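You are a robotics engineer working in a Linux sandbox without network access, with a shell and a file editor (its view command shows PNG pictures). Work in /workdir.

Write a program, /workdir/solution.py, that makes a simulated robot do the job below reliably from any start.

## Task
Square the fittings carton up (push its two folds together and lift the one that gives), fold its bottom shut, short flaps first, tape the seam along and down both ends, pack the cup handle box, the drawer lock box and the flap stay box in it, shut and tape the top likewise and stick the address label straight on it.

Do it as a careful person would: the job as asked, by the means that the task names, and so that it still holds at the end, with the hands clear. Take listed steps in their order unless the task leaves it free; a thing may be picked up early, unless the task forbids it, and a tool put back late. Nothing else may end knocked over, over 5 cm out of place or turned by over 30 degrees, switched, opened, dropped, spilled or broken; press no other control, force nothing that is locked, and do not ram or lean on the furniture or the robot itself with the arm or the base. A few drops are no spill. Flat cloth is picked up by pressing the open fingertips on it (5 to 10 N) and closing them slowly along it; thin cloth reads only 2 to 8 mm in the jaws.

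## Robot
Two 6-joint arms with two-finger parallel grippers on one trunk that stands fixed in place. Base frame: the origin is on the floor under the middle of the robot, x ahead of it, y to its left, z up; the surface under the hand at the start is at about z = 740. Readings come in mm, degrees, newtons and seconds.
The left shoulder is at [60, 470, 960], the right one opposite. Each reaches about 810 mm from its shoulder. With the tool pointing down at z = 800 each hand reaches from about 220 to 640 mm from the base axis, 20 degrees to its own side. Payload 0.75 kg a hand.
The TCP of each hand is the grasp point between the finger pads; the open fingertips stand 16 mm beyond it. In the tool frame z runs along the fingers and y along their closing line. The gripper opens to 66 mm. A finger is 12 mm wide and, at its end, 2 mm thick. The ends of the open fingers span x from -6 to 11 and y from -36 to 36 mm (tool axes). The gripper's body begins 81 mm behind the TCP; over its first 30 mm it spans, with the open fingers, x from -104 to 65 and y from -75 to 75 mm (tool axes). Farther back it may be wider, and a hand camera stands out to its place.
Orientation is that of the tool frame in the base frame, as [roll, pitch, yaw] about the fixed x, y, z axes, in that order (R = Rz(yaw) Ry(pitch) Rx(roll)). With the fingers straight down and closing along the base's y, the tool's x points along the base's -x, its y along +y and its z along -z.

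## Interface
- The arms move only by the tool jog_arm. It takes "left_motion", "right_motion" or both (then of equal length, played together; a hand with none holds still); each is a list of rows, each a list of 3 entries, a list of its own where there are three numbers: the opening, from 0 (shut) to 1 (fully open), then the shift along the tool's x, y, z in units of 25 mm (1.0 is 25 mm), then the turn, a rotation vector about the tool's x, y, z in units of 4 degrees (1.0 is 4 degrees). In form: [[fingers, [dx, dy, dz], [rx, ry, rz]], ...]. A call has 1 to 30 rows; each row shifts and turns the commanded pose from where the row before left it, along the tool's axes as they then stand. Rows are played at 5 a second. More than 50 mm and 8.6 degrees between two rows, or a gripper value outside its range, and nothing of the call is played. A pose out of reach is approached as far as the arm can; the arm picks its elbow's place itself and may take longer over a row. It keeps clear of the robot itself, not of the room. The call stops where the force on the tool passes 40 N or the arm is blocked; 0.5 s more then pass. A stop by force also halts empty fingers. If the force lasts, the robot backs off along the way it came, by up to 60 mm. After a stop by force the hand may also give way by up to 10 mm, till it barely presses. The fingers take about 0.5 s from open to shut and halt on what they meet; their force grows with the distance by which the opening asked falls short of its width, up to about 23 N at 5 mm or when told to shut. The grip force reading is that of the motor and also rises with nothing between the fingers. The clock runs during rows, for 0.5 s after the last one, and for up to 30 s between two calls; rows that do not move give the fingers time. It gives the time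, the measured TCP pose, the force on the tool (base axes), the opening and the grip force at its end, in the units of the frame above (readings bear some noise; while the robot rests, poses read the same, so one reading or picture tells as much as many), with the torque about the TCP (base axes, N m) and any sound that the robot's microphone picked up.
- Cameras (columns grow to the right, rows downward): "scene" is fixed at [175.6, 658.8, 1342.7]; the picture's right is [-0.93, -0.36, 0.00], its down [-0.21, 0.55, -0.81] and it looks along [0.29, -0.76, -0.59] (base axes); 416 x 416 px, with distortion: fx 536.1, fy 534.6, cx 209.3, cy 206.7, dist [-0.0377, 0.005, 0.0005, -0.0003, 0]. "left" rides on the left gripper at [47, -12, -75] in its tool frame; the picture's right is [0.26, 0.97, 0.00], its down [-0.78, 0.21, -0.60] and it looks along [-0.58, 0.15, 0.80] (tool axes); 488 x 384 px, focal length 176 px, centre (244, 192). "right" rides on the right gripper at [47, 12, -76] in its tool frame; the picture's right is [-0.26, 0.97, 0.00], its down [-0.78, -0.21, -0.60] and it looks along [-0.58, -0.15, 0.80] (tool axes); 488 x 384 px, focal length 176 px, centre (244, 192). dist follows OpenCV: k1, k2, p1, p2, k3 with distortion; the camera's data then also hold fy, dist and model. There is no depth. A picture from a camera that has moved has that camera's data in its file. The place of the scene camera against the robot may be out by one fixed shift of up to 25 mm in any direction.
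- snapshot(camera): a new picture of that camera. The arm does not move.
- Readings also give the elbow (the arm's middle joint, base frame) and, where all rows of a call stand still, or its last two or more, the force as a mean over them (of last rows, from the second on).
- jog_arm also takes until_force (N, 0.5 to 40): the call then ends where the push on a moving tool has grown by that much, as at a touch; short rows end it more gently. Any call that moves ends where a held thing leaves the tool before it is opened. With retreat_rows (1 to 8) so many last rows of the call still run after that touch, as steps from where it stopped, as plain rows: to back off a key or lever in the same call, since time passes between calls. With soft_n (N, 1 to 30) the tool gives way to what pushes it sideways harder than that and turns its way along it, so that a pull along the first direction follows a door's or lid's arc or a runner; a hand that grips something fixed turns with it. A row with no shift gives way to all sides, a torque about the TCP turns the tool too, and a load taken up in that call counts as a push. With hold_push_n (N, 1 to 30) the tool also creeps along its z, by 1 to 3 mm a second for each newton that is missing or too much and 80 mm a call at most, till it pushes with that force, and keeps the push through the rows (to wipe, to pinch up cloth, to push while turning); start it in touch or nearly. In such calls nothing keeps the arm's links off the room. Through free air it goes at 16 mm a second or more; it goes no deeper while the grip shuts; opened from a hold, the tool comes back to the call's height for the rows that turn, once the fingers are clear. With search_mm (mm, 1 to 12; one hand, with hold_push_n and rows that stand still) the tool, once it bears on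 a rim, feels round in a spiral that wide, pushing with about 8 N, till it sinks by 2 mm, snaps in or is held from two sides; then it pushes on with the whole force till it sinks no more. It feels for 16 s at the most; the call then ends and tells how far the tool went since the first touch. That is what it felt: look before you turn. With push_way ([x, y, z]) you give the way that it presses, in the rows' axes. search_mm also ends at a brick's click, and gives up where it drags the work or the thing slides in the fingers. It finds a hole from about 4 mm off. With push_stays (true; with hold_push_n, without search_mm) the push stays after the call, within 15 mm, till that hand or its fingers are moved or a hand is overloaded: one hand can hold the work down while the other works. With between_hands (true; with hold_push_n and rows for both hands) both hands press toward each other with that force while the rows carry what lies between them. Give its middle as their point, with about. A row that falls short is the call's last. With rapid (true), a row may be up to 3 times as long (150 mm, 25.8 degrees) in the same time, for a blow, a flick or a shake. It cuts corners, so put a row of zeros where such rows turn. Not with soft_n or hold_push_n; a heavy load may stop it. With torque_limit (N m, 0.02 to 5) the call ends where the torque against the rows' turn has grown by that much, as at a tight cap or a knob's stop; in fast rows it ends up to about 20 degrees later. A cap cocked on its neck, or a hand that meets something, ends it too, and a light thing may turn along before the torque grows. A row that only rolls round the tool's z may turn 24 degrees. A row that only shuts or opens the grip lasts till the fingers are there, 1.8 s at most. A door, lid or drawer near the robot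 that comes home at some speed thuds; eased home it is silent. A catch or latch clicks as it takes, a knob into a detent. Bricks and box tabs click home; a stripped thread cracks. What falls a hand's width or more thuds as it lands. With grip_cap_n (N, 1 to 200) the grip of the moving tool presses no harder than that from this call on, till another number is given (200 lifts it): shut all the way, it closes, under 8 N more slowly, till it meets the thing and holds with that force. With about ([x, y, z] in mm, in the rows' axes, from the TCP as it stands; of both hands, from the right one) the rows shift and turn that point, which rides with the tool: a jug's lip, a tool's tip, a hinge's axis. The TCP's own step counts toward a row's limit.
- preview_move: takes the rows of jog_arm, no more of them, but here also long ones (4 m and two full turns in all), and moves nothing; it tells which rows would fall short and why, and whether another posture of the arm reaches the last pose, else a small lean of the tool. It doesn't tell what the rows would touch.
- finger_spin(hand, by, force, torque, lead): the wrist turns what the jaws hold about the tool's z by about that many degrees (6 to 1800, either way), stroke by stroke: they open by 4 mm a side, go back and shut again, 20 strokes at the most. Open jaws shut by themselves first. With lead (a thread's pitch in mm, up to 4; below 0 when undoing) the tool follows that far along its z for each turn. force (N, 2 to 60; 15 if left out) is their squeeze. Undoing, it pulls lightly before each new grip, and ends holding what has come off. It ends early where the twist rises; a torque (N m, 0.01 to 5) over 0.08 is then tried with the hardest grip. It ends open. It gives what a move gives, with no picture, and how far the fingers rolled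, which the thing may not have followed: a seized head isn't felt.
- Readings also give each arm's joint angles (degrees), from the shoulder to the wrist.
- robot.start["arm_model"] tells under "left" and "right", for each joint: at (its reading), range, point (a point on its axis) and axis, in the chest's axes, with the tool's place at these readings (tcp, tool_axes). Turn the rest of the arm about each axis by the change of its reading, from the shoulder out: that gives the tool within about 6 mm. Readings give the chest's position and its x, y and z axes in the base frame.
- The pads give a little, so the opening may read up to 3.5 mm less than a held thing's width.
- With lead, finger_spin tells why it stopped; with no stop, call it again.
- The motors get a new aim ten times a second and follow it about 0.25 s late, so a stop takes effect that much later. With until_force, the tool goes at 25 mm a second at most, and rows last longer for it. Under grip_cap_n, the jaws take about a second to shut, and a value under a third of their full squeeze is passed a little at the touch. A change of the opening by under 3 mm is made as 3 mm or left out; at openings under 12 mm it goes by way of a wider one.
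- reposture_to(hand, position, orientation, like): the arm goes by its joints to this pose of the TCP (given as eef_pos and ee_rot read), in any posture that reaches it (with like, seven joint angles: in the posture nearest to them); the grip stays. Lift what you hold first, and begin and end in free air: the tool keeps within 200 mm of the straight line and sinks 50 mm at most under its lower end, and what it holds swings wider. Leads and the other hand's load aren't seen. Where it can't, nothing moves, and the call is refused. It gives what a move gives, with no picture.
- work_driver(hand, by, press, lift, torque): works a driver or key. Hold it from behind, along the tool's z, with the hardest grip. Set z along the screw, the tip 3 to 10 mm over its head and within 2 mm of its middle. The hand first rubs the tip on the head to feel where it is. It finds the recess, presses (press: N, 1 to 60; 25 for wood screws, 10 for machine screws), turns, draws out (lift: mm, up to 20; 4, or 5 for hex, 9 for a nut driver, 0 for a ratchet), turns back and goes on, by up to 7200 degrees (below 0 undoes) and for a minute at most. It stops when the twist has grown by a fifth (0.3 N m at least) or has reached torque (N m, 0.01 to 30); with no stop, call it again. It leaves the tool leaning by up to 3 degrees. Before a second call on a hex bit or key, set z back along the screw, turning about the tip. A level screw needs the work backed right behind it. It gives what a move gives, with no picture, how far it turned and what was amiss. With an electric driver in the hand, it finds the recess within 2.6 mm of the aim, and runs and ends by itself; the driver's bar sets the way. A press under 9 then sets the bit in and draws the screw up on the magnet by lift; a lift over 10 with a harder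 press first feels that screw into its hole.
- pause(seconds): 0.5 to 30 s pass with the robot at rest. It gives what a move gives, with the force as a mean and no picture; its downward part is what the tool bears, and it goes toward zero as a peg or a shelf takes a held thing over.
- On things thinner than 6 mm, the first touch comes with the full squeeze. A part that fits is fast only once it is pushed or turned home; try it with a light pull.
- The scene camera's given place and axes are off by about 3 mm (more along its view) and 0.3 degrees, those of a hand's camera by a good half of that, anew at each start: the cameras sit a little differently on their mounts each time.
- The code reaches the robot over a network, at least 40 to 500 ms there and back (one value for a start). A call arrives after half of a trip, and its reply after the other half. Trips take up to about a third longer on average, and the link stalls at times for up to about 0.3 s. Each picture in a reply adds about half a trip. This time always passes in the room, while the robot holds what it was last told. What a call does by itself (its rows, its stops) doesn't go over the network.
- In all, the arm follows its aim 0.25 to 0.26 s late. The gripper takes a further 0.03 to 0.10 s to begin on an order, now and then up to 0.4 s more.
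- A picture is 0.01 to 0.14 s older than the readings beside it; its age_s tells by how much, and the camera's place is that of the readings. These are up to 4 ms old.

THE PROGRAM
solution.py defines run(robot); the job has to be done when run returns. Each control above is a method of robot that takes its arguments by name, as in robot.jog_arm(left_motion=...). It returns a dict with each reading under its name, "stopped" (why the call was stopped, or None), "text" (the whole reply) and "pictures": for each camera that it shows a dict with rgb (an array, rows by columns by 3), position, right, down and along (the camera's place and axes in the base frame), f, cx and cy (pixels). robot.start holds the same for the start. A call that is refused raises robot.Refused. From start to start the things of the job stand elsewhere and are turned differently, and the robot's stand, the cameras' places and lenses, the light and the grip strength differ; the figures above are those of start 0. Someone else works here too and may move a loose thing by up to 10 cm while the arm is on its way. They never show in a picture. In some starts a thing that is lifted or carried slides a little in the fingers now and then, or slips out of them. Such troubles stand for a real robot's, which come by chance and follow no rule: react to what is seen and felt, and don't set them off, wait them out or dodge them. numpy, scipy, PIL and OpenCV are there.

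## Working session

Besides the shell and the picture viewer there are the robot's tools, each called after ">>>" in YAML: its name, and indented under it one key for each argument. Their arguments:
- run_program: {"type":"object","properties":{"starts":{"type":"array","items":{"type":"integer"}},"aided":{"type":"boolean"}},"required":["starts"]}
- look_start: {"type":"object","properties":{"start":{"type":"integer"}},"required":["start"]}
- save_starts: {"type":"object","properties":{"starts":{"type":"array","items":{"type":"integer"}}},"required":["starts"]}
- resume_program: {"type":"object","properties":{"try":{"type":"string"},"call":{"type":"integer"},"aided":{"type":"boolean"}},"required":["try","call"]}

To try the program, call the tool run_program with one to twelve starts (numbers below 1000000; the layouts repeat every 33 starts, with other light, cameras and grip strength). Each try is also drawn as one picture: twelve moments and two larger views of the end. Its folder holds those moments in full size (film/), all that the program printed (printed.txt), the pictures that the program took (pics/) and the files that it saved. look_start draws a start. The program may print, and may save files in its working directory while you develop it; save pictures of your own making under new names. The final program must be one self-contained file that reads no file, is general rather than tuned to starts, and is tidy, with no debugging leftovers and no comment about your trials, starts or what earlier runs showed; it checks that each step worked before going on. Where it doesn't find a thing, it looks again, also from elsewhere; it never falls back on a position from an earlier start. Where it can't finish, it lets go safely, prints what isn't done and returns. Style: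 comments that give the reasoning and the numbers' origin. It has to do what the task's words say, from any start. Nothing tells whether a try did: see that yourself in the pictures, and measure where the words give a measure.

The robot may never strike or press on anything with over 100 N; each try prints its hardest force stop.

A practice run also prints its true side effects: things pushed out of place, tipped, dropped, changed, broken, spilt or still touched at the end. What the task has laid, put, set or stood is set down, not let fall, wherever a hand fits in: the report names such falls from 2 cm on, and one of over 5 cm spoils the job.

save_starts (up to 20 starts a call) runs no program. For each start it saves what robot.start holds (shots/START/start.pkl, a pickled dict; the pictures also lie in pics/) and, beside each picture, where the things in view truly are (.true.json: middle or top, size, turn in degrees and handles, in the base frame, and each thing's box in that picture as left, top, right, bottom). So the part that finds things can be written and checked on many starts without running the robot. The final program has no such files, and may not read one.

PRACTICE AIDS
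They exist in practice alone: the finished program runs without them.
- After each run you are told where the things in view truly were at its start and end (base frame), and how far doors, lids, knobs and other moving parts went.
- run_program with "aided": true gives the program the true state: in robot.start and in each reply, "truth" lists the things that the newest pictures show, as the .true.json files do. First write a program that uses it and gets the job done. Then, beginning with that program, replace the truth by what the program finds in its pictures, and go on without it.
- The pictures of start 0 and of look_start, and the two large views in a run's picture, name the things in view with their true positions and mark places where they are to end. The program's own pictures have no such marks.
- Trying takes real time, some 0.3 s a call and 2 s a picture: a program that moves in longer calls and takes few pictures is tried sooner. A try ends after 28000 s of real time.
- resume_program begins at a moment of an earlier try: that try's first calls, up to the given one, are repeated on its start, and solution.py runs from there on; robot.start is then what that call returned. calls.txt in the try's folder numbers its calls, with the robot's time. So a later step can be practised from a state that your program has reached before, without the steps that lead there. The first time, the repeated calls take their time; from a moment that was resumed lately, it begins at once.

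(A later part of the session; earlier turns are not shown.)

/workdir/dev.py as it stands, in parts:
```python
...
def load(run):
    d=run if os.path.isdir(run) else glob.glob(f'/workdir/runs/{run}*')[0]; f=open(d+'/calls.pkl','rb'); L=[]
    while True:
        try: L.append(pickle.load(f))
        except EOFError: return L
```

```bash
cd /workdir; cat src/2_sight.py; cat dev.py; cat solution.py
```

```text
# ---------------------------------------------------------------- pictures

class View:
    """A picture from a hand's camera, with the camera's true place."""

    def __init__(self, picture, arm, readings):
        self.rgb, self.arm, self.readings = np.asarray(picture["rgb"]), arm, readings
        U, _, V = np.linalg.svd(np.column_stack([picture["right"], picture["down"], picture["along"]]))
        self.given = np.array(picture["position"], float), U @ V
        self.f, self.centre = picture["f"], np.array([picture["cx"], picture["cy"]]) - 0.5
        self.p, self.R = self.seat(arm.offset, arm.mount)

    def seat(self, offset, mount):
        p, R = corrected(self.arm, self.readings, offset, *self.given)
        return p + R @ mount[:3], R @ rotation(mount[3:])

    def rays(self, pixels):
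        """Lines of sight in the camera's axes."""
        return np.column_stack([(pixels - self.centre) / self.f, np.ones(len(pixels))])

    def pixels(self, points):
        seen = (points - self.p) @ self.R
        return seen[..., :2] / np.maximum(seen[..., 2:], 4) * self.f + self.centre

    def on_level(self, pixels, z):
        """Where the lines of sight through these pixels come down to the height z."""
        rays = self.rays(pixels) @ self.R.T
        return self.p + rays * (z - self.p[2]) / np.minimum(rays[:, 2:], -1e-3)
"""development harness around core.py: logs calls, pictures, truth; checkpoints for resume"""
import sys,os,pickle,glob,traceback,time
sys.path.insert(0,'/workdir')
import numpy as np, cv2, core
np.set_printoptions(precision=1,suppress=True,linewidth=160)
LOG=None; TAP=None
def say(*a):
    global LOG
    if LOG is None: LOG=open('log.txt','w',buffering=1)
    print(*a,file=LOG)
class Tap:
    def __init__(s,robot,n=0):
        global TAP; TAP=s
        s.robot=robot; s.start=robot.start; s.Refused=robot.Refused; s.n=n; s.truth={}; s.fresh={}; s.out=open('calls.pkl','wb'); s.note('start',{},s.start); s.body=None
        os.makedirs('my',exist_ok=True)
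    def note(s,name,k,r):
        s.fresh={t['name']:t for t in r.get('truth') or []}; s.truth.update(s.fresh)
        pickle.dump((s.n,name,k,r),s.out); s.out.flush()
    def __getattr__(s,name):
        def f(**k):
            try: r=getattr(s.robot,name)(**k)
            except s.Refused as e: say('   REFUSED',name,e); raise
            s.n+=1; s.note(name,k,r)
            if name=='snapshot': cv2.imwrite(f"my/{s.n:03d}_{k['camera']}.png",r['pictures'][k['camera']]['rgb'][:,:,::-1])
            if r.get('stopped'): say('   STOP',r['stopped'][:110])
            for key in r:
                if 'out of reach' in key or key=='heard': say('  ',key[:24],r[key])
            return r
        return f
def line(b,arms,tag=''):
    r=b.reply
    say(f"#{TAP.n} {tag}t{r['clock']:.0f}",' | '.join(f"{a.name[0]} {a.aim.p.round().astype(int)} e{b.lag(a).round().astype(int)} F{np.round(r.get(a.name+'_mean force',r[a.name+'_wrist_force'])).astype(int)} o{b.gap(a):.0f}" for a in arms))
_move=core.Body.move
def move(s,plan,*a,**k):
    try: return _move(s,plan,*a,**k)
    finally: line(s,list(plan))
core.Body.move=move
def load(run):
    d=run if os.path.isdir(run) else glob.glob(f'/workdir/runs/{run}*')[0]; f=open(d+'/calls.pkl','rb'); L=[]
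    while True:
        try: L.append(pickle.load(f))
        except EOFError: return L
import sys; sys.path.insert(0,'/workdir')
from dev import *
from core import *
SURVEY={'left':[((300,260,960),0,0,0),((400,330,970),-75,40,0),((450,150,940),-100,25,-30),((350,50,950),-10,35,0),((300,120,1000),30,20,20),((420,200,1010),-30,-12,0)],
'right':[((350,-330,980),0,5,0),((420,-470,970),60,35,0),((470,-300,950),100,25,30),((340,-220,950),15,35,0),((300,-400,1000),-25,15,-20),((400,-480,1010),20,-12,0)]}
def run(robot):
    b=Body(Tap(robot)); errs=[]
    for k in range(6):
        b.move({a:Aim(np.array(p,float),lean(heading(w),l)@turn(Z,s)) for a in b.arms for p,w,l,s in [SURVEY[a.name][k]]})
        errs.append([(a.q.copy(),a.drift.copy(),b.joints(a)-a.q) for a in b.arms])
        for a in b.arms: b.picture(a)
    pickle.dump(errs,open('errs.pkl','wb'))
```

```bash
cd /workdir; cat exp.py; cat vis.py; cat dry.py
```

```text
from lib import *
def down(yaw): return frame(-Z,y=[np.cos(np.radians(yaw)),np.sin(np.radians(yaw)),0])
def best_down(h,p,yaw):
    return min((down(yaw),down(yaw+180)),key=lambda R:abs(ik(h,p,R)[5]))
def park(b,name,to,yaw):
    for _ in range(3):
        t=b.truth[name]; c=np.array(t['centre']); R=best_down('left',c,t['yaw']+90); c[2]=765
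        b.move(left=[(c+[0,0,90],R,1.0)],quiet=True); b.move(left=(c,R),v=15,quiet=True)
        if np.linalg.norm((b.truth[name]['centre']-c)[:2])<6: break
        b.move(left=[(c+[0,0,90],R,1.0)],quiet=True)
    b.move(left=(c,R,0.0),hold=3,quiet=True)
    p=np.array([*to,765.]); R2=best_down('left',p,yaw+90)
    b.move(left=[(c+[0,0,70],R),(p+[0,0,70],R2),(p+Z*20,R2)],quiet=True); b.move(left=[(p,R2),(p,R2),(p,R2,1.0)],v=10,hold=3,quiet=True); b.move(left=(p+[0,0,100],R2),quiet=True)
def carton(b):
    t=b.truth['fittings carton']; return np.array(t['centre']),b.truth['fittings carton left wall']['now']
def look(b,h,target,frm,up,d=130,tilt=52):
    """camera at target+frm*d; target lands in the upper half of the picture; up: where the picture's top points"""
    v=unit(frm); R=frame(-v,up)@rot(Y,tilt); p=np.asarray(target)+v*d-R@np.array([47,12*SG[h],-76])
    return p,R
def gun(b,cam='right'):
    b.snap(cam); t=b.truth['red tape gun']; p,R=b.pose('right')
    c=R.T@(np.array(t['centre'])-p); h=R.T@(np.array(t['handles'][0])-p); d=c-h
    say('   gun',t['centre'],t['yaw'],t['tilt'],'in tool: h',h.round(1),'c-h',d.round(1),'pivot %.1f inplane %.1f'%(np.degrees(np.arctan2(d[0],d[2])),np.degrees(np.arcsin(d[1]/np.linalg.norm(d)))))
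def gunpose(b):
    t=b.truth['red tape gun']; return t
ROLLER=np.array([236,-32.5,0.])
def grab_gun(b,beta=50,x0=20,H=np.array([315,-599,769.]),yaw=10):
    a=np.radians(yaw); hd=np.array([np.cos(a),np.sin(a),0]); side=np.cross(Z,hd); Rg=np.column_stack([hd,side,Z])
    G=H+hd*x0-Z*7; R=lean(hd,beta)
    b.move(right=(G+Z*110,R)); b.move(right=[(G+Z*30,R)],v=20); b.move(right=[(G,R)],v=10,hold=2); b.move(right=(G,R,0.0),hold=5,grip_cap_n=200)
    p,Rt=b.pose('right'); p=p+side*((H-p)@side)
    b.mem['gr']=(Rg.T@(p-H),Rg.T@R)
    P=H+hd*248; P[2]=740
    b.move(right=[(P+rot(side,an)@(G-P)+Z*2,rot(side,an)@R) for an in range(10,61,10)],v=15,w=4)
    b.move(right=(b.aim['right'][0]+Z*30-hd*30,None))
def gunat(b,roller,u,alpha):
    """hand pose for the roller's centre, travel direction u, gun angle alpha (0: head along u, -90: head down)"""
    u=unit(u); a=np.radians(alpha); x=u*np.cos(a)+Z*np.sin(a); y=u*np.sin(a)-Z*np.cos(a); Rg=np.column_stack([x,y,np.cross(x,y)])
    g,Rr=b.mem['gr']; return np.asarray(roller,float)+Rg@(g-ROLLER),Rg@Rr
def gun2(b,cam='right'):
    b.snap(cam); t=b.truth['red tape gun']; p,R=b.pose('right'); g,Rr=b.mem['gr']; Rg=R@Rr.T; o=p-Rg@g
    c=Rg.T@(np.array(t['centre'])-o); h=Rg.T@(np.array(t['handles'][0])-o); d=c-h
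    say('   gun',t['centre'],'slip h',h.round(1),'out %.1f in %.1f'%(np.degrees(np.arctan2(d[2],d[0])),np.degrees(np.arctan2(d[1],d[0]))-10.3))
def square(b,x,yA):
    RL=lean(-Y,48); RR=lean(Y,40)
    A=np.array([x,yA+2,746.]); B=np.array([x,yA-372,745.]); C=np.array([x,yA-220,743.])
    b.move(left=(tip(A+[0,10,120],RL),RL),right=(tip(B+[0,-15,120],RR),RR),quiet=True)
    b.move(left=(tip(A+[0,12,0],RL),RL),right=(tip(B+[0,-15,0],RR),RR),v=15,hold=0,quiet=True)
    b.move(left=(tip(A+[0,-10,0],RL),RL),right=(tip(B+[0,10,0],RR),RR),v=5,hold=1,quiet=True)
    def at(th,r=150): t=np.radians(th); return C+np.array([0,-r*np.cos(t),r*np.sin(t)])
    b.move(right=[(tip(at(th)+Y*dy,RR),RR) for th,dy in ((10,20),(20,20),(30,20),(40,15),(50,5),(70,0),(85,0),(97,0))],v=8); b.show()
    b.move(right=[(tip(at(th),RR),RR) for th in (85,70,55,40)]+[(tip(at(40,190),RR),RR)],v=12); b.show()
    return A
def overbend(b,x,A):
    PR=lambda y,z,t:(tip([x,y,z],lean(Y,t)),lean(Y,t))
    c,th=carton(b)
    def P(th,dz=0,dy=0): t=np.radians(th); return PR(c[1]-60-150*np.cos(t)+dy,747+150*np.sin(t)+dz+2,25)
    b.move(right=[(b.aim['right'][0]+Z*60,None),P(th,30)],quiet=True); b.move(right=[P(th,-3)],v=8); b.show()
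    b.move(right=[P(a,-4,5) for a in np.linspace(th,88,6)],v=8); b.show()
    RL=b.aim['left'][1]; b.move(left=[(tip(A+[0,70,20],RL),RL),(tip(A+[0,140,140],RL),RL)]); b.show()
    b.move(right=[P(a,-4) for a in np.linspace(88,136,8)],v=8); b.show()
    b.move(right=[P(a,4) for a in np.linspace(134,90,8)]+[P(90,40)],v=12,hold=3); b.show()
def clamp_pose(h,c,ang,lam,gap):
    s=-SG[h]; Q=rot(Y,ang); R=Q@lean(-s*Y,90-lam); return tip(np.asarray(c,float)+Y*s*gap,R),R
def squeeze(b,x,yC,th,gam,e,push=3):
    C=np.array([x,yC,743.]); g=np.radians(gam); w=np.radians(th-gam); wall=np.array([0,-np.cos(w),np.sin(w)])
    A=C+222*np.array([0,np.cos(g),np.sin(g)])+wall*7; B=C+150*wall; d=unit(B-A)
    RL=lean(-Y,90-e); RR=lean(Y,40+gam*0.7)
    return (tip(A+d*push,RL,x=-6),RL),(tip(B-d*push,RR),RR)
def flap_pose(h,c,u,a,r=48,zh=913,ln=18,off=4):
    s=-SG[h]; a=np.radians(a); o=u*s; R=rot(np.cross(Z,o),ln)@frame(-Z,-np.cross(u,Z))
    return tip(np.array([c[0],c[1],zh])+o*111+r*(Z*np.cos(a)-o*np.sin(a))+off*(o*np.cos(a)+Z*np.sin(a)),R),R,0.0
def hdg(a): return np.array([np.cos(np.radians(a)),np.sin(np.radians(a)),0])
def clamp2(h,c,psi,ang,lam,gap):
    """ang 0: D405 up; lam>0 tilts the hand toward its D405 side"""
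    s=-SG[h]; u=hdg(psi); R=rot(u,ang)@lean(-s*u,90-lam); return tip(np.asarray(c,float)+u*s*gap,R),R
def both(b,f,L,**k): return b.move(**{h:[f(h,*a) for a in L] for h in HANDS},**k)
def flap2(c,o,half,zh,a,R,r=50,off=4):
    a=np.radians(a); return tip(np.array([c[0],c[1],zh])+o*half+r*(Z*np.cos(a)-o*np.sin(a))+off*(o*np.cos(a)+Z*np.sin(a)),R),R,0.0
def cstate(b,dflt=(360,-130,911,135)):
    if os.environ.get('DRY'): return np.array(dflt[:3],float),dflt[3]
    t=b.truth['fittings carton inside']; return np.array(t['top']),t['yaw']%180
def grab_gun2(b,beta=45,x0=30,H=np.array([315,-599,769.]),yaw=10):
    hd=hdg(yaw); side=np.cross(Z,hd); Rg=np.column_stack([hd,side,Z])
    G=H+hd*x0-Z*7; R=lean(hd,beta,True)
    b.move(right=(G+Z*150,None,1.0))
    b.repost('right',G+Z*110+hd*40,lean(hd,20,True),1)
    b.move(right=[(G+Z*35,R)],v=20); b.trim('right'); b.move(right=[(G,R)],v=10,hold=2); b.move(right=(G,R,0.0),hold=5,grip_cap_n=200)
    p,Rt=b.pose('right'); p=p+side*((H-p)@side)
    b.mem['gr']=(Rg.T@(p-H),Rg.T@R)
    P=H+hd*248; P[2]=740
    b.move(right=[(P+rot(side,an)@(G-P)+Z*2,rot(side,an)@R) for an in range(10,61,10)],v=15,w=4)
    b.move(right=(b.aim['right'][0]+Z*30-hd*50,None))
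def drag_gun(b,H,yaw,H2,yaw2):
    P=lambda H,yaw,dz=0,g=None:(np.array([*H,764.+dz])+hdg(yaw)*35,lean(hdg(yaw),0),g)
    b.move(right=[P(H,yaw,130,1.0),P(H,yaw,50)]); b.trim('right'); b.move(right=P(H,yaw),v=15); b.move(right=P(H,yaw,0,0.0),hold=4,grip_cap_n=200)
    b.move(right=P(H2,yaw2,1),v=12); b.move(right=P(H2,yaw2,0,1.0),hold=3); b.move(right=P(H2,yaw2,120))
def GG(b,C,u):
    def G(s,z,al,f=0,d=0):
        p,R=gunat(b,C+u*s+Z*z,u,al); dd=u*np.cos(np.radians(d))+Z*np.sin(np.radians(d))
        return p,R,0.0,np.r_[dd*f,C+u*s+Z*z-p]
    return G
def roller(b,C,u):
    p,R=b.pose('right'); g,Rr=b.mem['gr']; Rg=R@Rr.T; r=p+Rg@(ROLLER-g); t=b.truth['red tape gun']; n=np.cross(u,Z); B=np.array([u,n,Z])
    d=unit(np.array(t['centre'])-t['handles'][0]); d0=Rg@hdg(10.3); ax=np.cross(d0,d); Rt=Rot.from_rotvec(ax).as_matrix()@Rg
    rt=np.array(t['centre'])+Rt@(ROLLER-np.array([93.4,17,0]))
    al=lambda Rg:np.degrees(np.arctan2(Rg[2,0],Rg[:,0]@u))
    say('   roller by hand',(B@(r-C)).round(1),'al %.1f'%al(Rg),' by truth',(B@(rt-C)).round(),'al %.1f'%al(Rt))
def put_gun(b,H=np.array([400,-620,769.]),yaw=10):
    hd=hdg(yaw); side=np.cross(Z,hd); g,Rr=b.mem['gr']; Rg=np.column_stack([hd,side,Z]); G=H+Rg@g; R=Rg@Rr
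    P=H+hd*248; P[2]=740; sw=lambda an,dz=0:(P+rot(side,an)@(G-P)+Z*dz,rot(side,an)@R)
    b.move(right=[gunat(b,[450,-400,900],hdg(90),-90),gunat(b,[440,-480,800],hdg(30),-90),gunat(b,[480,-540,790],hdg(330),-80),(sw(60,30)[0]-hd*50,sw(60)[1])],w=6)
    b.move(right=[sw(60,20)]+[sw(an,4) for an in (60,50,40,30,20,10)]+[sw(0,1)],v=15,w=4); b.move(right=sw(0,0)+(1.0,),hold=3)
    b.move(right=[(G+Z*35,R),(G+Z*110+hd*40,lean(hd,20,True))])
    b.repost('right',G+Z*150,lean(hd,0),1)
def tape(b,c,psi,top,z0=-58):
    u=hdg(psi); n=hdg(psi-90); C=np.array([c[0],c[1],top]); G=GG(b,C,u); A=-150
    RL=lean(-u,40)
    def L(z,f=0,s=80): return tip(C+u*s+Z*z,RL),RL,1.0,-Z*f
    b.move(left=L(65)); b.trim('left'); b.move(left=[L(40,5),L(20,12),L(3,14)],v=8); b.show()
    b.move(right=G(-135,z0,-90),v=12); b.trim('right'); b.move(right=[G(-124,z0,-90),G(-124,z0,-90,11)],v=4,hold=2); roller(b,C,u)
    b.move(right=[G(-124,-20,-90,12),G(-124,-8,-90,10)],v=8)
    b.move(right=[G(*a) for a in ((-124,-2,-90,5),(-124,6,-90,3),(-122,15,-90,2),(-113,14,-90,2,-45),(-108,12,-90,8,-80))],v=4,hold=0)
    b.move(right=[G(-20,12,-90,8,-90)],v=10); roller(b,C,u)
    RS=lean(-hdg(70),55)
    def S(z,f=0,s=20,m=52): return tip(C+u*s+n*m+Z*z,RS),RS,0.0,-Z*f
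    b.move(left=[L(3,0),L(60),S(90,0,100,90),S(25)]); b.trim('left'); b.move(left=[S(4,12)],v=8)
    b.move(right=[G(30,12,-115,8,-90),G(80,12,A,8,-90)],v=16,w=4)
    b.move(right=[G(100,12,A,8,-90),G(122,10,A,6,-90),G(124,-8,A,9,180),G(124,z0,A,9,180)],v=5,w=3); roller(b,C,u)
    for al in (-138,-130,-124,-116):
        r=b.move(right=G(124,z0,al,7,180),v=8,w=3)
        if 'snap' in r.get('heard',''): break
    b.move(right=[G(150,z0,al),G(160,50,-100),G(-170,50,-90)]); b.snap('scene')
    b.move(left=(b.aim['left'][0]+[0,60,80],None))

def CP(h,c,psi,ang,lam,gap,f=0): return clamp2(h,c,psi,ang,lam,gap)+(1.0,hdg(psi)*SG[h]*f)
def slide(b,c0,psi0,c1,psi1,z=868,F=12):
    c0=np.r_[c0,z]; c1=np.r_[c1,z+4]
    b.repost('left',*clamp2('left',c0+Z*80,psi0,0,32,150),-1); b.repost('right',*clamp2('right',c0+Z*80,psi0,0,32,150),1)
    both(b,CP,[(c0,psi0,0,32,135)]); b.trim(); both(b,CP,[(c0,psi0,0,32,118),(c0,psi0,0,32,114,F)],v=8)
    both(b,CP,[(c0+(c1-c0)*t,psi0+(psi1-psi0)*t,0,l,113,F) for t,l in ((.25,20),(.5,10),(.75,10),(1,10))],v=15,w=4)
    both(b,CP,[(c1,psi1,0,10,113),(c1,psi1,0,10,140)],v=10); b.snap('scene'); b.show()
def roll(b,W,a,off,a0,a1,to,lam1=15,F=15,low=-54):
    """W wall centre, a: unit vector to the top flaps, off: clamp point offset"""
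    m=np.cross(Y,a); K=np.array([a*i+m*j-off for i in (127,low) for j in (77,-77)]); c0=W+off; L=[]; lam0=0 if a0 else 15
    for t in np.linspace(0,1,7):
        Q=rot(Y,(a1-a0)*t); c=c0+(np.r_[to,0]+Q@off-c0)*t; c[2]=740-(K@Q.T)[:,2].min()+12; L.append((c,90,a0+(a1-a0)*t,lam0+(lam1-lam0)*t))
    both(b,CP,[(c0,90,a0,lam0,140)]); b.trim(); both(b,CP,[(c0,90,a0,lam0,116),(c0,90,a0,lam0,112,F)],v=8)
    both(b,CP,[x+(112,F) for x in L],v=12,w=5); e=(L[-1][0]-Z*12,)+L[-1][1:]
    both(b,CP,[e+(112,F)],v=6); b.show(); both(b,CP,[e+(112,),e+(140,)],v=10); b.snap('scene'); b.show()
BOX={'cup handle box':(100,55,42),'drawer lock box':(85,52,40),'flap stay box':(90,45,35)}
def pack(b,name,c,psi,uu,nn,e,lam,zf,roll=0):
    L,W,H=BOX[name]; t=b.truth[name]; p=np.array(t['centre']); d=hdg(t['yaw']); p[2]=740+H-4
    d=min((d,-d),key=lambda d:abs(ik('left',p,lean(d,0))[5]-30)); R=lean(d,0); p=p+d*e
    b.move(left=[(p+Z*200,R,1.0),(p+Z*50,R)],quiet=True); b.trim('left'); b.move(left=(p,R),v=15); b.move(left=(p,R,0.0),hold=4,grip_cap_n=200)
    u=hdg(psi); n=hdg(psi-90); R2=rot(n,roll)@lean(n,lam); q=np.r_[c[:2],0]+u*uu+n*nn
    z=zf+(L/2+e)*np.sin(np.radians(lam))+(H-4)*np.cos(np.radians(lam))
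    b.move(left=[(p+Z*60,R),(q+Z*990+u*220,R2),(q+Z*990,R2)],quiet=True); b.trim('left'); b.snap('left')
    b.move(left=(q+Z*(z+40),R2),v=15); b.snap('left');  b.move(left=(q+Z*z,R2),v=6,hold=2); b.snap('scene'); b.show(); say('   held',b.truth[name]['centre'],b.truth[name]['tilt'])
    b.move(left=(q+Z*z,R2,(W+8)/66),hold=3); b.move(left=(q+Z*960,R2),v=20); b.snap('left'); b.show(); t=b.truth[name]; say('   set',t['centre'],t['yaw'],t['tilt'])
    b.move(left=(q+Z*990+u*200,R2),quiet=True)
def shorts(b,c,psi,zh):
    u=hdg(psi); n=hdg(psi-90); C=np.array([c[0],c[1],zh])
    def P(h,uu,z,gap,ln,f=0,a=0):
        """inner fingertip at uu,z"""
        o=-SG[h]*u; R=rot(np.cross(Z,o),ln)@frame(-Z,-n); w=rot(np.cross(Z,o),ln)@o
        return tip(C+o*uu+Z*z+w*gap/2,R),R,gap/66,-f*(o*np.cos(np.radians(a))+Z*np.sin(np.radians(a)))
    def A(a,r=48,off=4,ln=18,f=3):
        t=np.radians(a); return (111-r*np.sin(t)+off*np.cos(t),r*np.cos(t)+off*np.sin(t),48,ln,f,a)
    both(b,P,[(165,110,48,18),(140,55,48,18)]); b.trim()
    both(b,P,[A(0,50,10,18,0)]+[A(a,50-a/8,4,18-a/7) for a in range(15,91,15)],v=10); b.show()
    both(b,P,[(73,-10,48,0),(73,-33,48,0)],v=8); b.show()
    both(b,P,[(86,-33,30,0),(96,-33,17,0)],v=4,hold=3); b.show()
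    both(b,P,[(73,-33,48,0),(73,-33,48,0),(73,37,48,0),(100,110,48,20)],v=10); b.snap('scene'); b.show()
def yawto(b,c,psi0,T,psi1,z):
    c=np.array([c[0],c[1],z]); T=np.array([T[0],T[1],z])
    def pin(c,psi,dz=0,g=None):
        n=hdg(psi-90); return c-n*77+Z*dz,best_down('right',c-n*77,psi-90),g
    b.move(left=(b.aim['left'][0]+[0,90,40],None))
    b.move(right=[pin(c,psi0,70,0.6),pin(c,psi0,45)]); b.trim('right'); b.move(right=pin(c,psi0),v=15); b.move(right=pin(c,psi0,0,0.0),hold=3,grip_cap_n=200)
    b.move(right=[pin(c+(T-c)*k/6,psi0+(psi1-psi0)*k/6,0.5) for k in range(1,7)],v=15,w=5); b.move(right=pin(T,psi1,0,0.5),hold=3); b.move(right=pin(T,psi1,70)); b.snap('scene'); b.show()
def longs(b,c,psi,zh):
    u=hdg(psi); n=hdg(psi-90); RR={'left':lean(-Y,45),'right':lean(Y,45)}; ex={'left':0,'right':0}
    def lf(h,a,f=0,r=62,off=4):
        o=-SG[h]*n; return flap2(c,o,77,zh,a,RR[h],r,off)+(-f*(o*np.cos(np.radians(a))+Z*np.sin(np.radians(a)))-o*ex[h],)
    both(b,lf,[(0,0,125,30),(0,0,62,30)]); b.trim()
    for a,f in ((0,0),(10,6.5),(18,7.5),(27,7.5),(38,7.5),(50,7.5),(63,7.5),(77,7.5),(90,8)):
        both(b,lf,[(a,f,64-a/10)],v=6,quiet=a not in(27,90))
        if a: ex['left']+=0.14*(b.pose('left')[0]-b.aim['left'][0])@n
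    b.show(); ex['left']=0
    both(b,lf,[(90,5,55),(75,4,55),(60,2,55),(40,0,55,8),(30,0,70,40)],v=10); b.snap('scene'); b.show()
def LP(p,d,phi,g=None,sg=1):
    """fingertips at p, pointing along d and phi below the horizontal, closing axis in the upright plane"""
    z=unit(d)*np.cos(np.radians(phi))-Z*np.sin(np.radians(phi)); R=frame(z,sg*np.cross(Z,d)); return tip(p,R),R,g
def lab(b,cam='right'):
    b.snap(cam); t=b.truth['address label']; say('   label',t['centre'],t['yaw'],t['tilt'],t['foot_top_z'])
from lib import *
import cv2
from scipy.optimize import least_squares
from scipy.ndimage import map_coordinates
class Cam:
    def __init__(s,pic):
        s.rgb=pic['rgb']; s.p=np.array(pic['position'],float)
        U,_,V=np.linalg.svd(np.column_stack([pic['right'],pic['down'],pic['along']])); s.R=U@V
        s.f=np.array([pic['f'],pic.get('fy',pic['f'])]); s.c=np.array([pic['cx'],pic['cy']]); s.k=pic.get('dist')
    def proj(s,P,p=None,R=None):
        p=s.p if p is None else p; R=s.R if R is None else R
        q=(np.asarray(P)-p)@R; z=np.maximum(q[...,2:],5); u=q[...,:2]/z
        if s.k is not None:
            r2=np.minimum((u**2).sum(-1,keepdims=True),2); u=u*(1+s.k[0]*r2+s.k[1]*r2*r2)
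        return u*s.f+s.c-0.5
    def ray(s,uv):
        u=(np.asarray(uv,float)+0.5-s.c)/s.f
        if s.k is not None:
            u0=u.copy()
            for _ in range(4): r2=(u**2).sum(-1,keepdims=True); u=u0/(1+s.k[0]*r2+s.k[1]*r2*r2)
        return np.concatenate([u,np.ones(u.shape[:-1]+(1,))],-1)@s.R.T
    def on_z(s,uv,z):
        d=s.ray(uv); return s.p+d*((z-s.p[2])/d[...,2:])
def chroma(rgb):
    a=cv2.GaussianBlur(rgb.astype(np.float32),(0,0),0.6)+4; L=np.log(a)
    lum=a.mean(2); rb=L[...,0]-L[...,2]; gm=L[...,1]-(L[...,0]+L[...,2])/2
    m=(lum>np.percentile(lum,60))&(np.abs(rb)<0.35)&(np.abs(gm)<0.15)
    return lum,rb-np.median(rb[m]),gm-np.median(gm[m])
def samp(im,uv): return map_coordinates(im,[uv[...,1],uv[...,0]],order=1,mode='constant',cval=np.nan)
def load(f):
    d=pickle.load(open(f,'rb')); c=Cam(d['pic']); c.d=d; h=d['cam']
    if h!='scene':
        q=q_of(d['r'],h); p0,R0=fk(h,q); p1,R1=fk(h,q+d['off'][h]); D=R1@R0.T
        c.p=p1+D@(c.p-p0); c.R=D@c.R
    return c
def ortho(c,o,ex,ey,w,hh,res=0.4,grid=10):
    """picture of the plane through o; ex to the right, ey up"""
    u,v=np.meshgrid((np.arange(int(w/res))+.5)*res-w/2,hh/2-(np.arange(int(hh/res))+.5)*res)
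    P=np.asarray(o,float)+u[...,None]*np.asarray(ex)+v[...,None]*np.asarray(ey); uv=c.proj(P).astype(np.float32)
    im=cv2.remap(c.rgb[:,:,::-1].copy(),uv[...,0],uv[...,1],cv2.INTER_CUBIC)
    if grid:
        for a in np.arange(-(w//2//grid),w//2//grid+1)*grid:
            for b in np.arange(-(hh//2//grid),hh//2//grid+1)*grid:
                cv2.circle(im,(int((a+w/2)/res),int((hh/2-b)/res)),3 if a==0 and b==0 else 1,(255,0,255) if a%(5*grid)==0 or b%(5*grid)==0 else (255,255,0),-1)
    return im
"""kinematic dry run: python3 dry.py [start] [run call]"""
import sys,os,pickle,glob,runpy,copy
sys.path.insert(0,'/workdir')
from lib import *
import lib
class Fake:
    class Refused(Exception): pass
    def __init__(s,start,run=None,call=None):
        s.start=pickle.load(open(f'/workdir/shots/{start}/start.pkl','rb')); s.pics=s.start['pictures']
        import json
        s.truth={}
        for f in glob.glob(f'/workdir/shots/{start}/pics/*.true.json'):
            for t in json.load(open(f))['things']: s.truth[t['name']]=t
        s.truth.setdefault('red tape gun',dict(name='red tape gun',centre=[404,-566,769],yaw=10,tilt=0,handles=[[315,-599,769]]))
        s.r={k:v for k,v in s.start.items() if k!='pictures'}
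        s.cmd={h:(np.array(s.r[h+'_eef_pos']),R_of(s.r[h+'_ee_rot'])) for h in HANDS}
        if run:
            L=pickle.load(open(glob.glob(f'/workdir/runs/{run}*/log.pkl')[0],'rb'))[:call]; s.cmd=dict(L[-1]['cmd'])
            s.r=dict([x['r'] for x in L if 'left_eef_pos' in x['r']][-1])
            for x in L:
                for t in x['r'].get('truth') or []: s.truth[t['name']]=t
        s.r['truth']=list(s.truth.values()); s.r['stopped']=None; s.start=dict(s.r,pictures=s.pics)
        for k in list(s.r):
            if 'reach' in k or 'stops' in k or k=='arm_model': del s.r[k]
    def jog_arm(s,left_motion=None,right_motion=None,**k):
        s.r=dict(s.r)
        for h,rows in(('left',left_motion),('right',right_motion)):
            if not rows: continue
            p,R=s.cmd[h]; q=q_of(s.r,h)
            for g,d,w in rows:
                lim=3 if k.get('rapid') else 1
                if np.linalg.norm(d)>2*lim or np.linalg.norm(w)>2.15*lim and not(np.hypot(w[0],w[1])<1e-6 and abs(w[2])<6): raise s.Refused(f'row too long {d} {w}')
                p=p+R@np.array(d)*25; R=R@Rot.from_rotvec(np.array(w)*4,degrees=True).as_matrix(); q1=ik(h,p,R,q); q=q if q1 is None else q1
            s.cmd[h]=(p,R); s.r[h+'_eef_pos']=p.tolist(); s.r[h+'_ee_rot']=Rot.from_matrix(R).as_euler('xyz',degrees=True).tolist(); s.r[h+'_joint angles']=[q[0],q[1],0,*q[2:]]
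        return s.r
    def reposture_to(s,hand,position,orientation,like):
        s.r=dict(s.r); h=hand; s.cmd[h]=(np.array(position),R_of(orientation)); s.r[h+'_eef_pos']=position; s.r[h+'_ee_rot']=orientation; s.r[h+'_joint angles']=list(like); return s.r
    def pause(s,**k): return s.r
    def snapshot(s,camera): return dict(stopped=None,truth=s.r['truth'],pictures={camera:s.pics[camera]})
if __name__=='__main__':
    a=sys.argv[1:]; os.makedirs('/workdir/tmp/dry',exist_ok=True); os.chdir('/workdir/tmp/dry'); os.environ['DRY']='1'
    try: runpy.run_path('/workdir/solution.py')['run'](Fake(int(a[0]) if a else 27,*( (a[1],int(a[2])) if len(a)>1 else ())))
    finally:
        L=open('log.txt').read().splitlines() if os.path.exists('log.txt') else []
        for i,l in enumerate(L):
            if '!!' in l: print(l,'@',L[min(i+1,len(L)-1)][:60])
        print('dry lines',len(L))
```

```bash
cd /workdir; python3 -c "
import dev,numpy as np
L=dev.load('058_start27')
for n,name,k,r in L[:5]:
    print(n,name,list(r.keys()))
r=L[0][3]
import json
for t in r['truth']: print(json.dumps(t)[:900])
print({k:(v if k!='rgb' else v.shape) for k,v in r['pictures']['scene'].items()})
"
```

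```text
0 start ['stopped', 'text', 'clock', 'left_eef_pos', 'left_ee_rot', 'left_wrist_force', 'left_torque', 'left_opening', 'left_gripper_force', 'left_joint angles', 'left_elbow', 'right_eef_pos', 'right_ee_rot', 'right_wrist_force', 'right_torque', 'right_opening', 'right_gripper_force', 'right_joint angles', 'right_elbow', 'chest position', 'chest axes', 'truth', 'pictures', 'arm_model']
1 jog_arm ['stopped', 'text', 'clock', 'left_eef_pos', 'left_ee_rot', 'left_wrist_force', 'left_torque', 'left_opening', 'left_gripper_force', 'left_joint angles', 'left_elbow', 'right_eef_pos', 'right_ee_rot', 'right_wrist_force', 'right_torque', 'right_opening', 'right_gripper_force', 'right_joint angles', 'right_elbow', "left joints allow a turn about the tool's z of", "right joints allow a turn about the tool's z of", 'chest position', 'chest axes', 'truth', 'pictures']
2 snapshot ['stopped', 'text', 'taken', 'truth', 'pictures']
3 snapshot ['stopped', 'text', 'taken', 'truth', 'pictures']
4 jog_arm ['stopped', 'text', 'clock', 'left_eef_pos', 'left_ee_rot', 'left_wrist_force', 'left_torque', 'left_opening', 'left_gripper_force', 'left_joint angles', 'left_elbow', 'right_eef_pos', 'right_ee_rot', 'right_wrist_force', 'right_torque', 'right_opening', 'right_gripper_force', 'right_joint angles', 'right_elbow', "left joints allow a turn about the tool's z of", "right joints allow a turn about the tool's z of", 'chest position', 'chest axes', 'truth', 'pictures']
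{"name": "fittings carton", "centre": [380.0, -155.0, 742.0], "size": [220.0, 101.0, 4.0], "yaw": -90.0, "tilt": 0, "foot_top_z": [740.0, 743.0]}
{"name": "cup handle box", "centre": [277.0, 168.0, 761.0], "size": [100.0, 55.0, 42.0], "yaw": 119.0, "tilt": 0, "foot_top_z": [740.0, 782.0]}
{"name": "fittings carton inside", "top": [335.0, -155.0, 818.0], "size": [208.0, 138.0], "yaw": -90.0}
{"name": "drawer lock box", "centre": [398.0, 225.0, 760.0], "size": [85.0, 52.0, 40.0], "yaw": -78.0, "tilt": 0, "foot_top_z": [740.0, 780.0]}
{"name": "flap stay box", "centre": [404.0, 70.0, 757.0], "size": [90.0, 45.0, 35.0], "yaw": -167.0, "tilt": 0, "foot_top_z": [740.0, 775.0]}
{"name": "address label", "centre": [505.0, 140.0, 815.0], "size": [76.0, 114.0, 0.0], "yaw": -90.0, "tilt": 0, "foot_top_z": [814.0, 816.0]}
{"name": "fittings carton back wall", "centre": [380.0, -305.0, 751.0], "moves": "turns", "axis": [-1.0, 0.0, 0.0], "pivot": [380.0, -415.0, 749.0], "now": 178.0, "shut_open": [90.0, 0.0]}
{"name": "fittings carton back bottom flap", "centre": [291.0, -305.0, 751.0], "handles": [[261.0, -341.0, 751.0]], "moves": "turns", "axis": [0.0, -1.0, 0.0], "pivot": [329.0, -305.0, 751.0], "now": 0.0, "shut_open": [90.0, 0.0]}
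{"name": "fittings carton left wall", "centre": [380.0, -120.0, 748.0], "moves": "turns", "axis": [-1.0, 0.0, 0.0], "pivot": [380.0, -195.0, 749.0], "now": 2.0, "shut_open": [90.0, 0.0]}
{"name": "fittings carton front bottom flap", "centre": [291.0, -155.0, 742.0], "handles": [[261.0, -119.0, 742.0]], "moves": "turns", "axis": [0.0, 1.0, 0.0], "pivot": [329.0, -155.0, 742.0], "now": 0.0, "shut_open": [90.0, 0.0]}
{"name": "fittings carton left bottom flap", "centre": [295.0, -120.0, 748.0], "handles": [[265.0, -144.0, 749.0]], "moves": "turns", "axis": [0.0, -1.0, 0.03], "pivot": [333.0, -120.0, 748.0], "now": 0.0, "shut_open": [90.0, 0.0]}
{"name": "fittings carton back top flap", "centre": [469.0, -305.0, 751.0], "handles": [[499.0, -305.0, 751.0]], "moves": "turns", "axis": [0.0, 1.0, 0.0], "pivot": [431.0, -305.0, 751.0], "now": 0.0, "shut_open": [90.0, 0.0]}
{"name": "fittings carton front top flap", "centre": [469.0, -155.0, 742.0], "handles": [[499.0, -155.0, 742.0]], "moves": "turns", "axis": [0.0, -1.0, 0.0], "pivot": [431.0, -155.0, 742.0], "now": 0.0, "shut_open": [90.0, 0.0]}
{"name": "fittings carton left top flap", "centre": [465.0, -120.0, 748.0], "handles": [[495.0, -120.0, 748.0]], "moves": "turns", "axis": [0.0, 1.0, -0.03], "pivot": [427.0, -120.0, 748.0], "now": 0.0, "shut_open": [90.0, 0.0]}
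{"name": "label feeder", "centre": [531.0, 140.0, 777.0], "size": [120.0, 118.0, 75.0], "yaw": -90.0, "tilt": 0, "foot_top_z": [740.0, 815.0]}
{"name": "leaflet", "centre": [739.0, -230.0, 873.0], "size": [420.0, 193.0, 265.0], "yaw": -90.0, "tilt": 0, "foot_top_z": [740.0, 1005.0]}
{'position': array([   3.6,  283.8, 1612.4]), 'right': array([-0.8, -0.7,  0. ]), 'down': array([-0.5,  0.6, -0.6]), 'along': array([ 0.4, -0.4, -0.8]), 'f': 420.3, 'cx': 209.3, 'cy': 206.7, 'fy': 419.1, 'dist': array([-0.,  0.,  0., -0.,  0.]), 'model': 'radial', 'age_s': 0.113, 'rgb': (416, 416, 3)}
```

```bash
cd /workdir; cat mont.py; ls runs/058_start27 runs/058_start27/my; python3 mont.py tmp/m.png 0.8 4 $(ls runs/058_start27/my/*.png)
```

```text
import sys,cv2,numpy as np
# usage: mont.py out scale cols files...
out,sc,cols=sys.argv[1],float(sys.argv[2]),int(sys.argv[3]); fs=sys.argv[4:]
ims=[]
for f in fs:
    a=cv2.imread(f); a=cv2.resize(a,None,fx=sc,fy=sc,interpolation=cv2.INTER_CUBIC if sc>1 else cv2.INTER_AREA)
    cv2.putText(a,f.split('/')[-1][:-4],(4,14),0,0.5,(0,255,255),1); ims.append(a)
H=max(a.shape[0] for a in ims); W=max(a.shape[1] for a in ims)
rows=(len(ims)+cols-1)//cols
M=np.zeros((rows*H,cols*W,3),np.uint8)
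for i,a in enumerate(ims): M[i//cols*H:i//cols*H+a.shape[0],i%cols*W:i%cols*W+a.shape[1]]=a
cv2.imwrite(out,M)
runs/058_start27:
calls.pkl
calls.txt
errs.pkl
film
film.png
log.txt
my
pics
printed.txt
solution.py

runs/058_start27/my:
002_left.png
003_right.png
005_left.png
006_right.png
008_left.png
009_right.png
011_left.png
012_right.png
014_left.png
015_right.png
017_left.png
018_right.png
```

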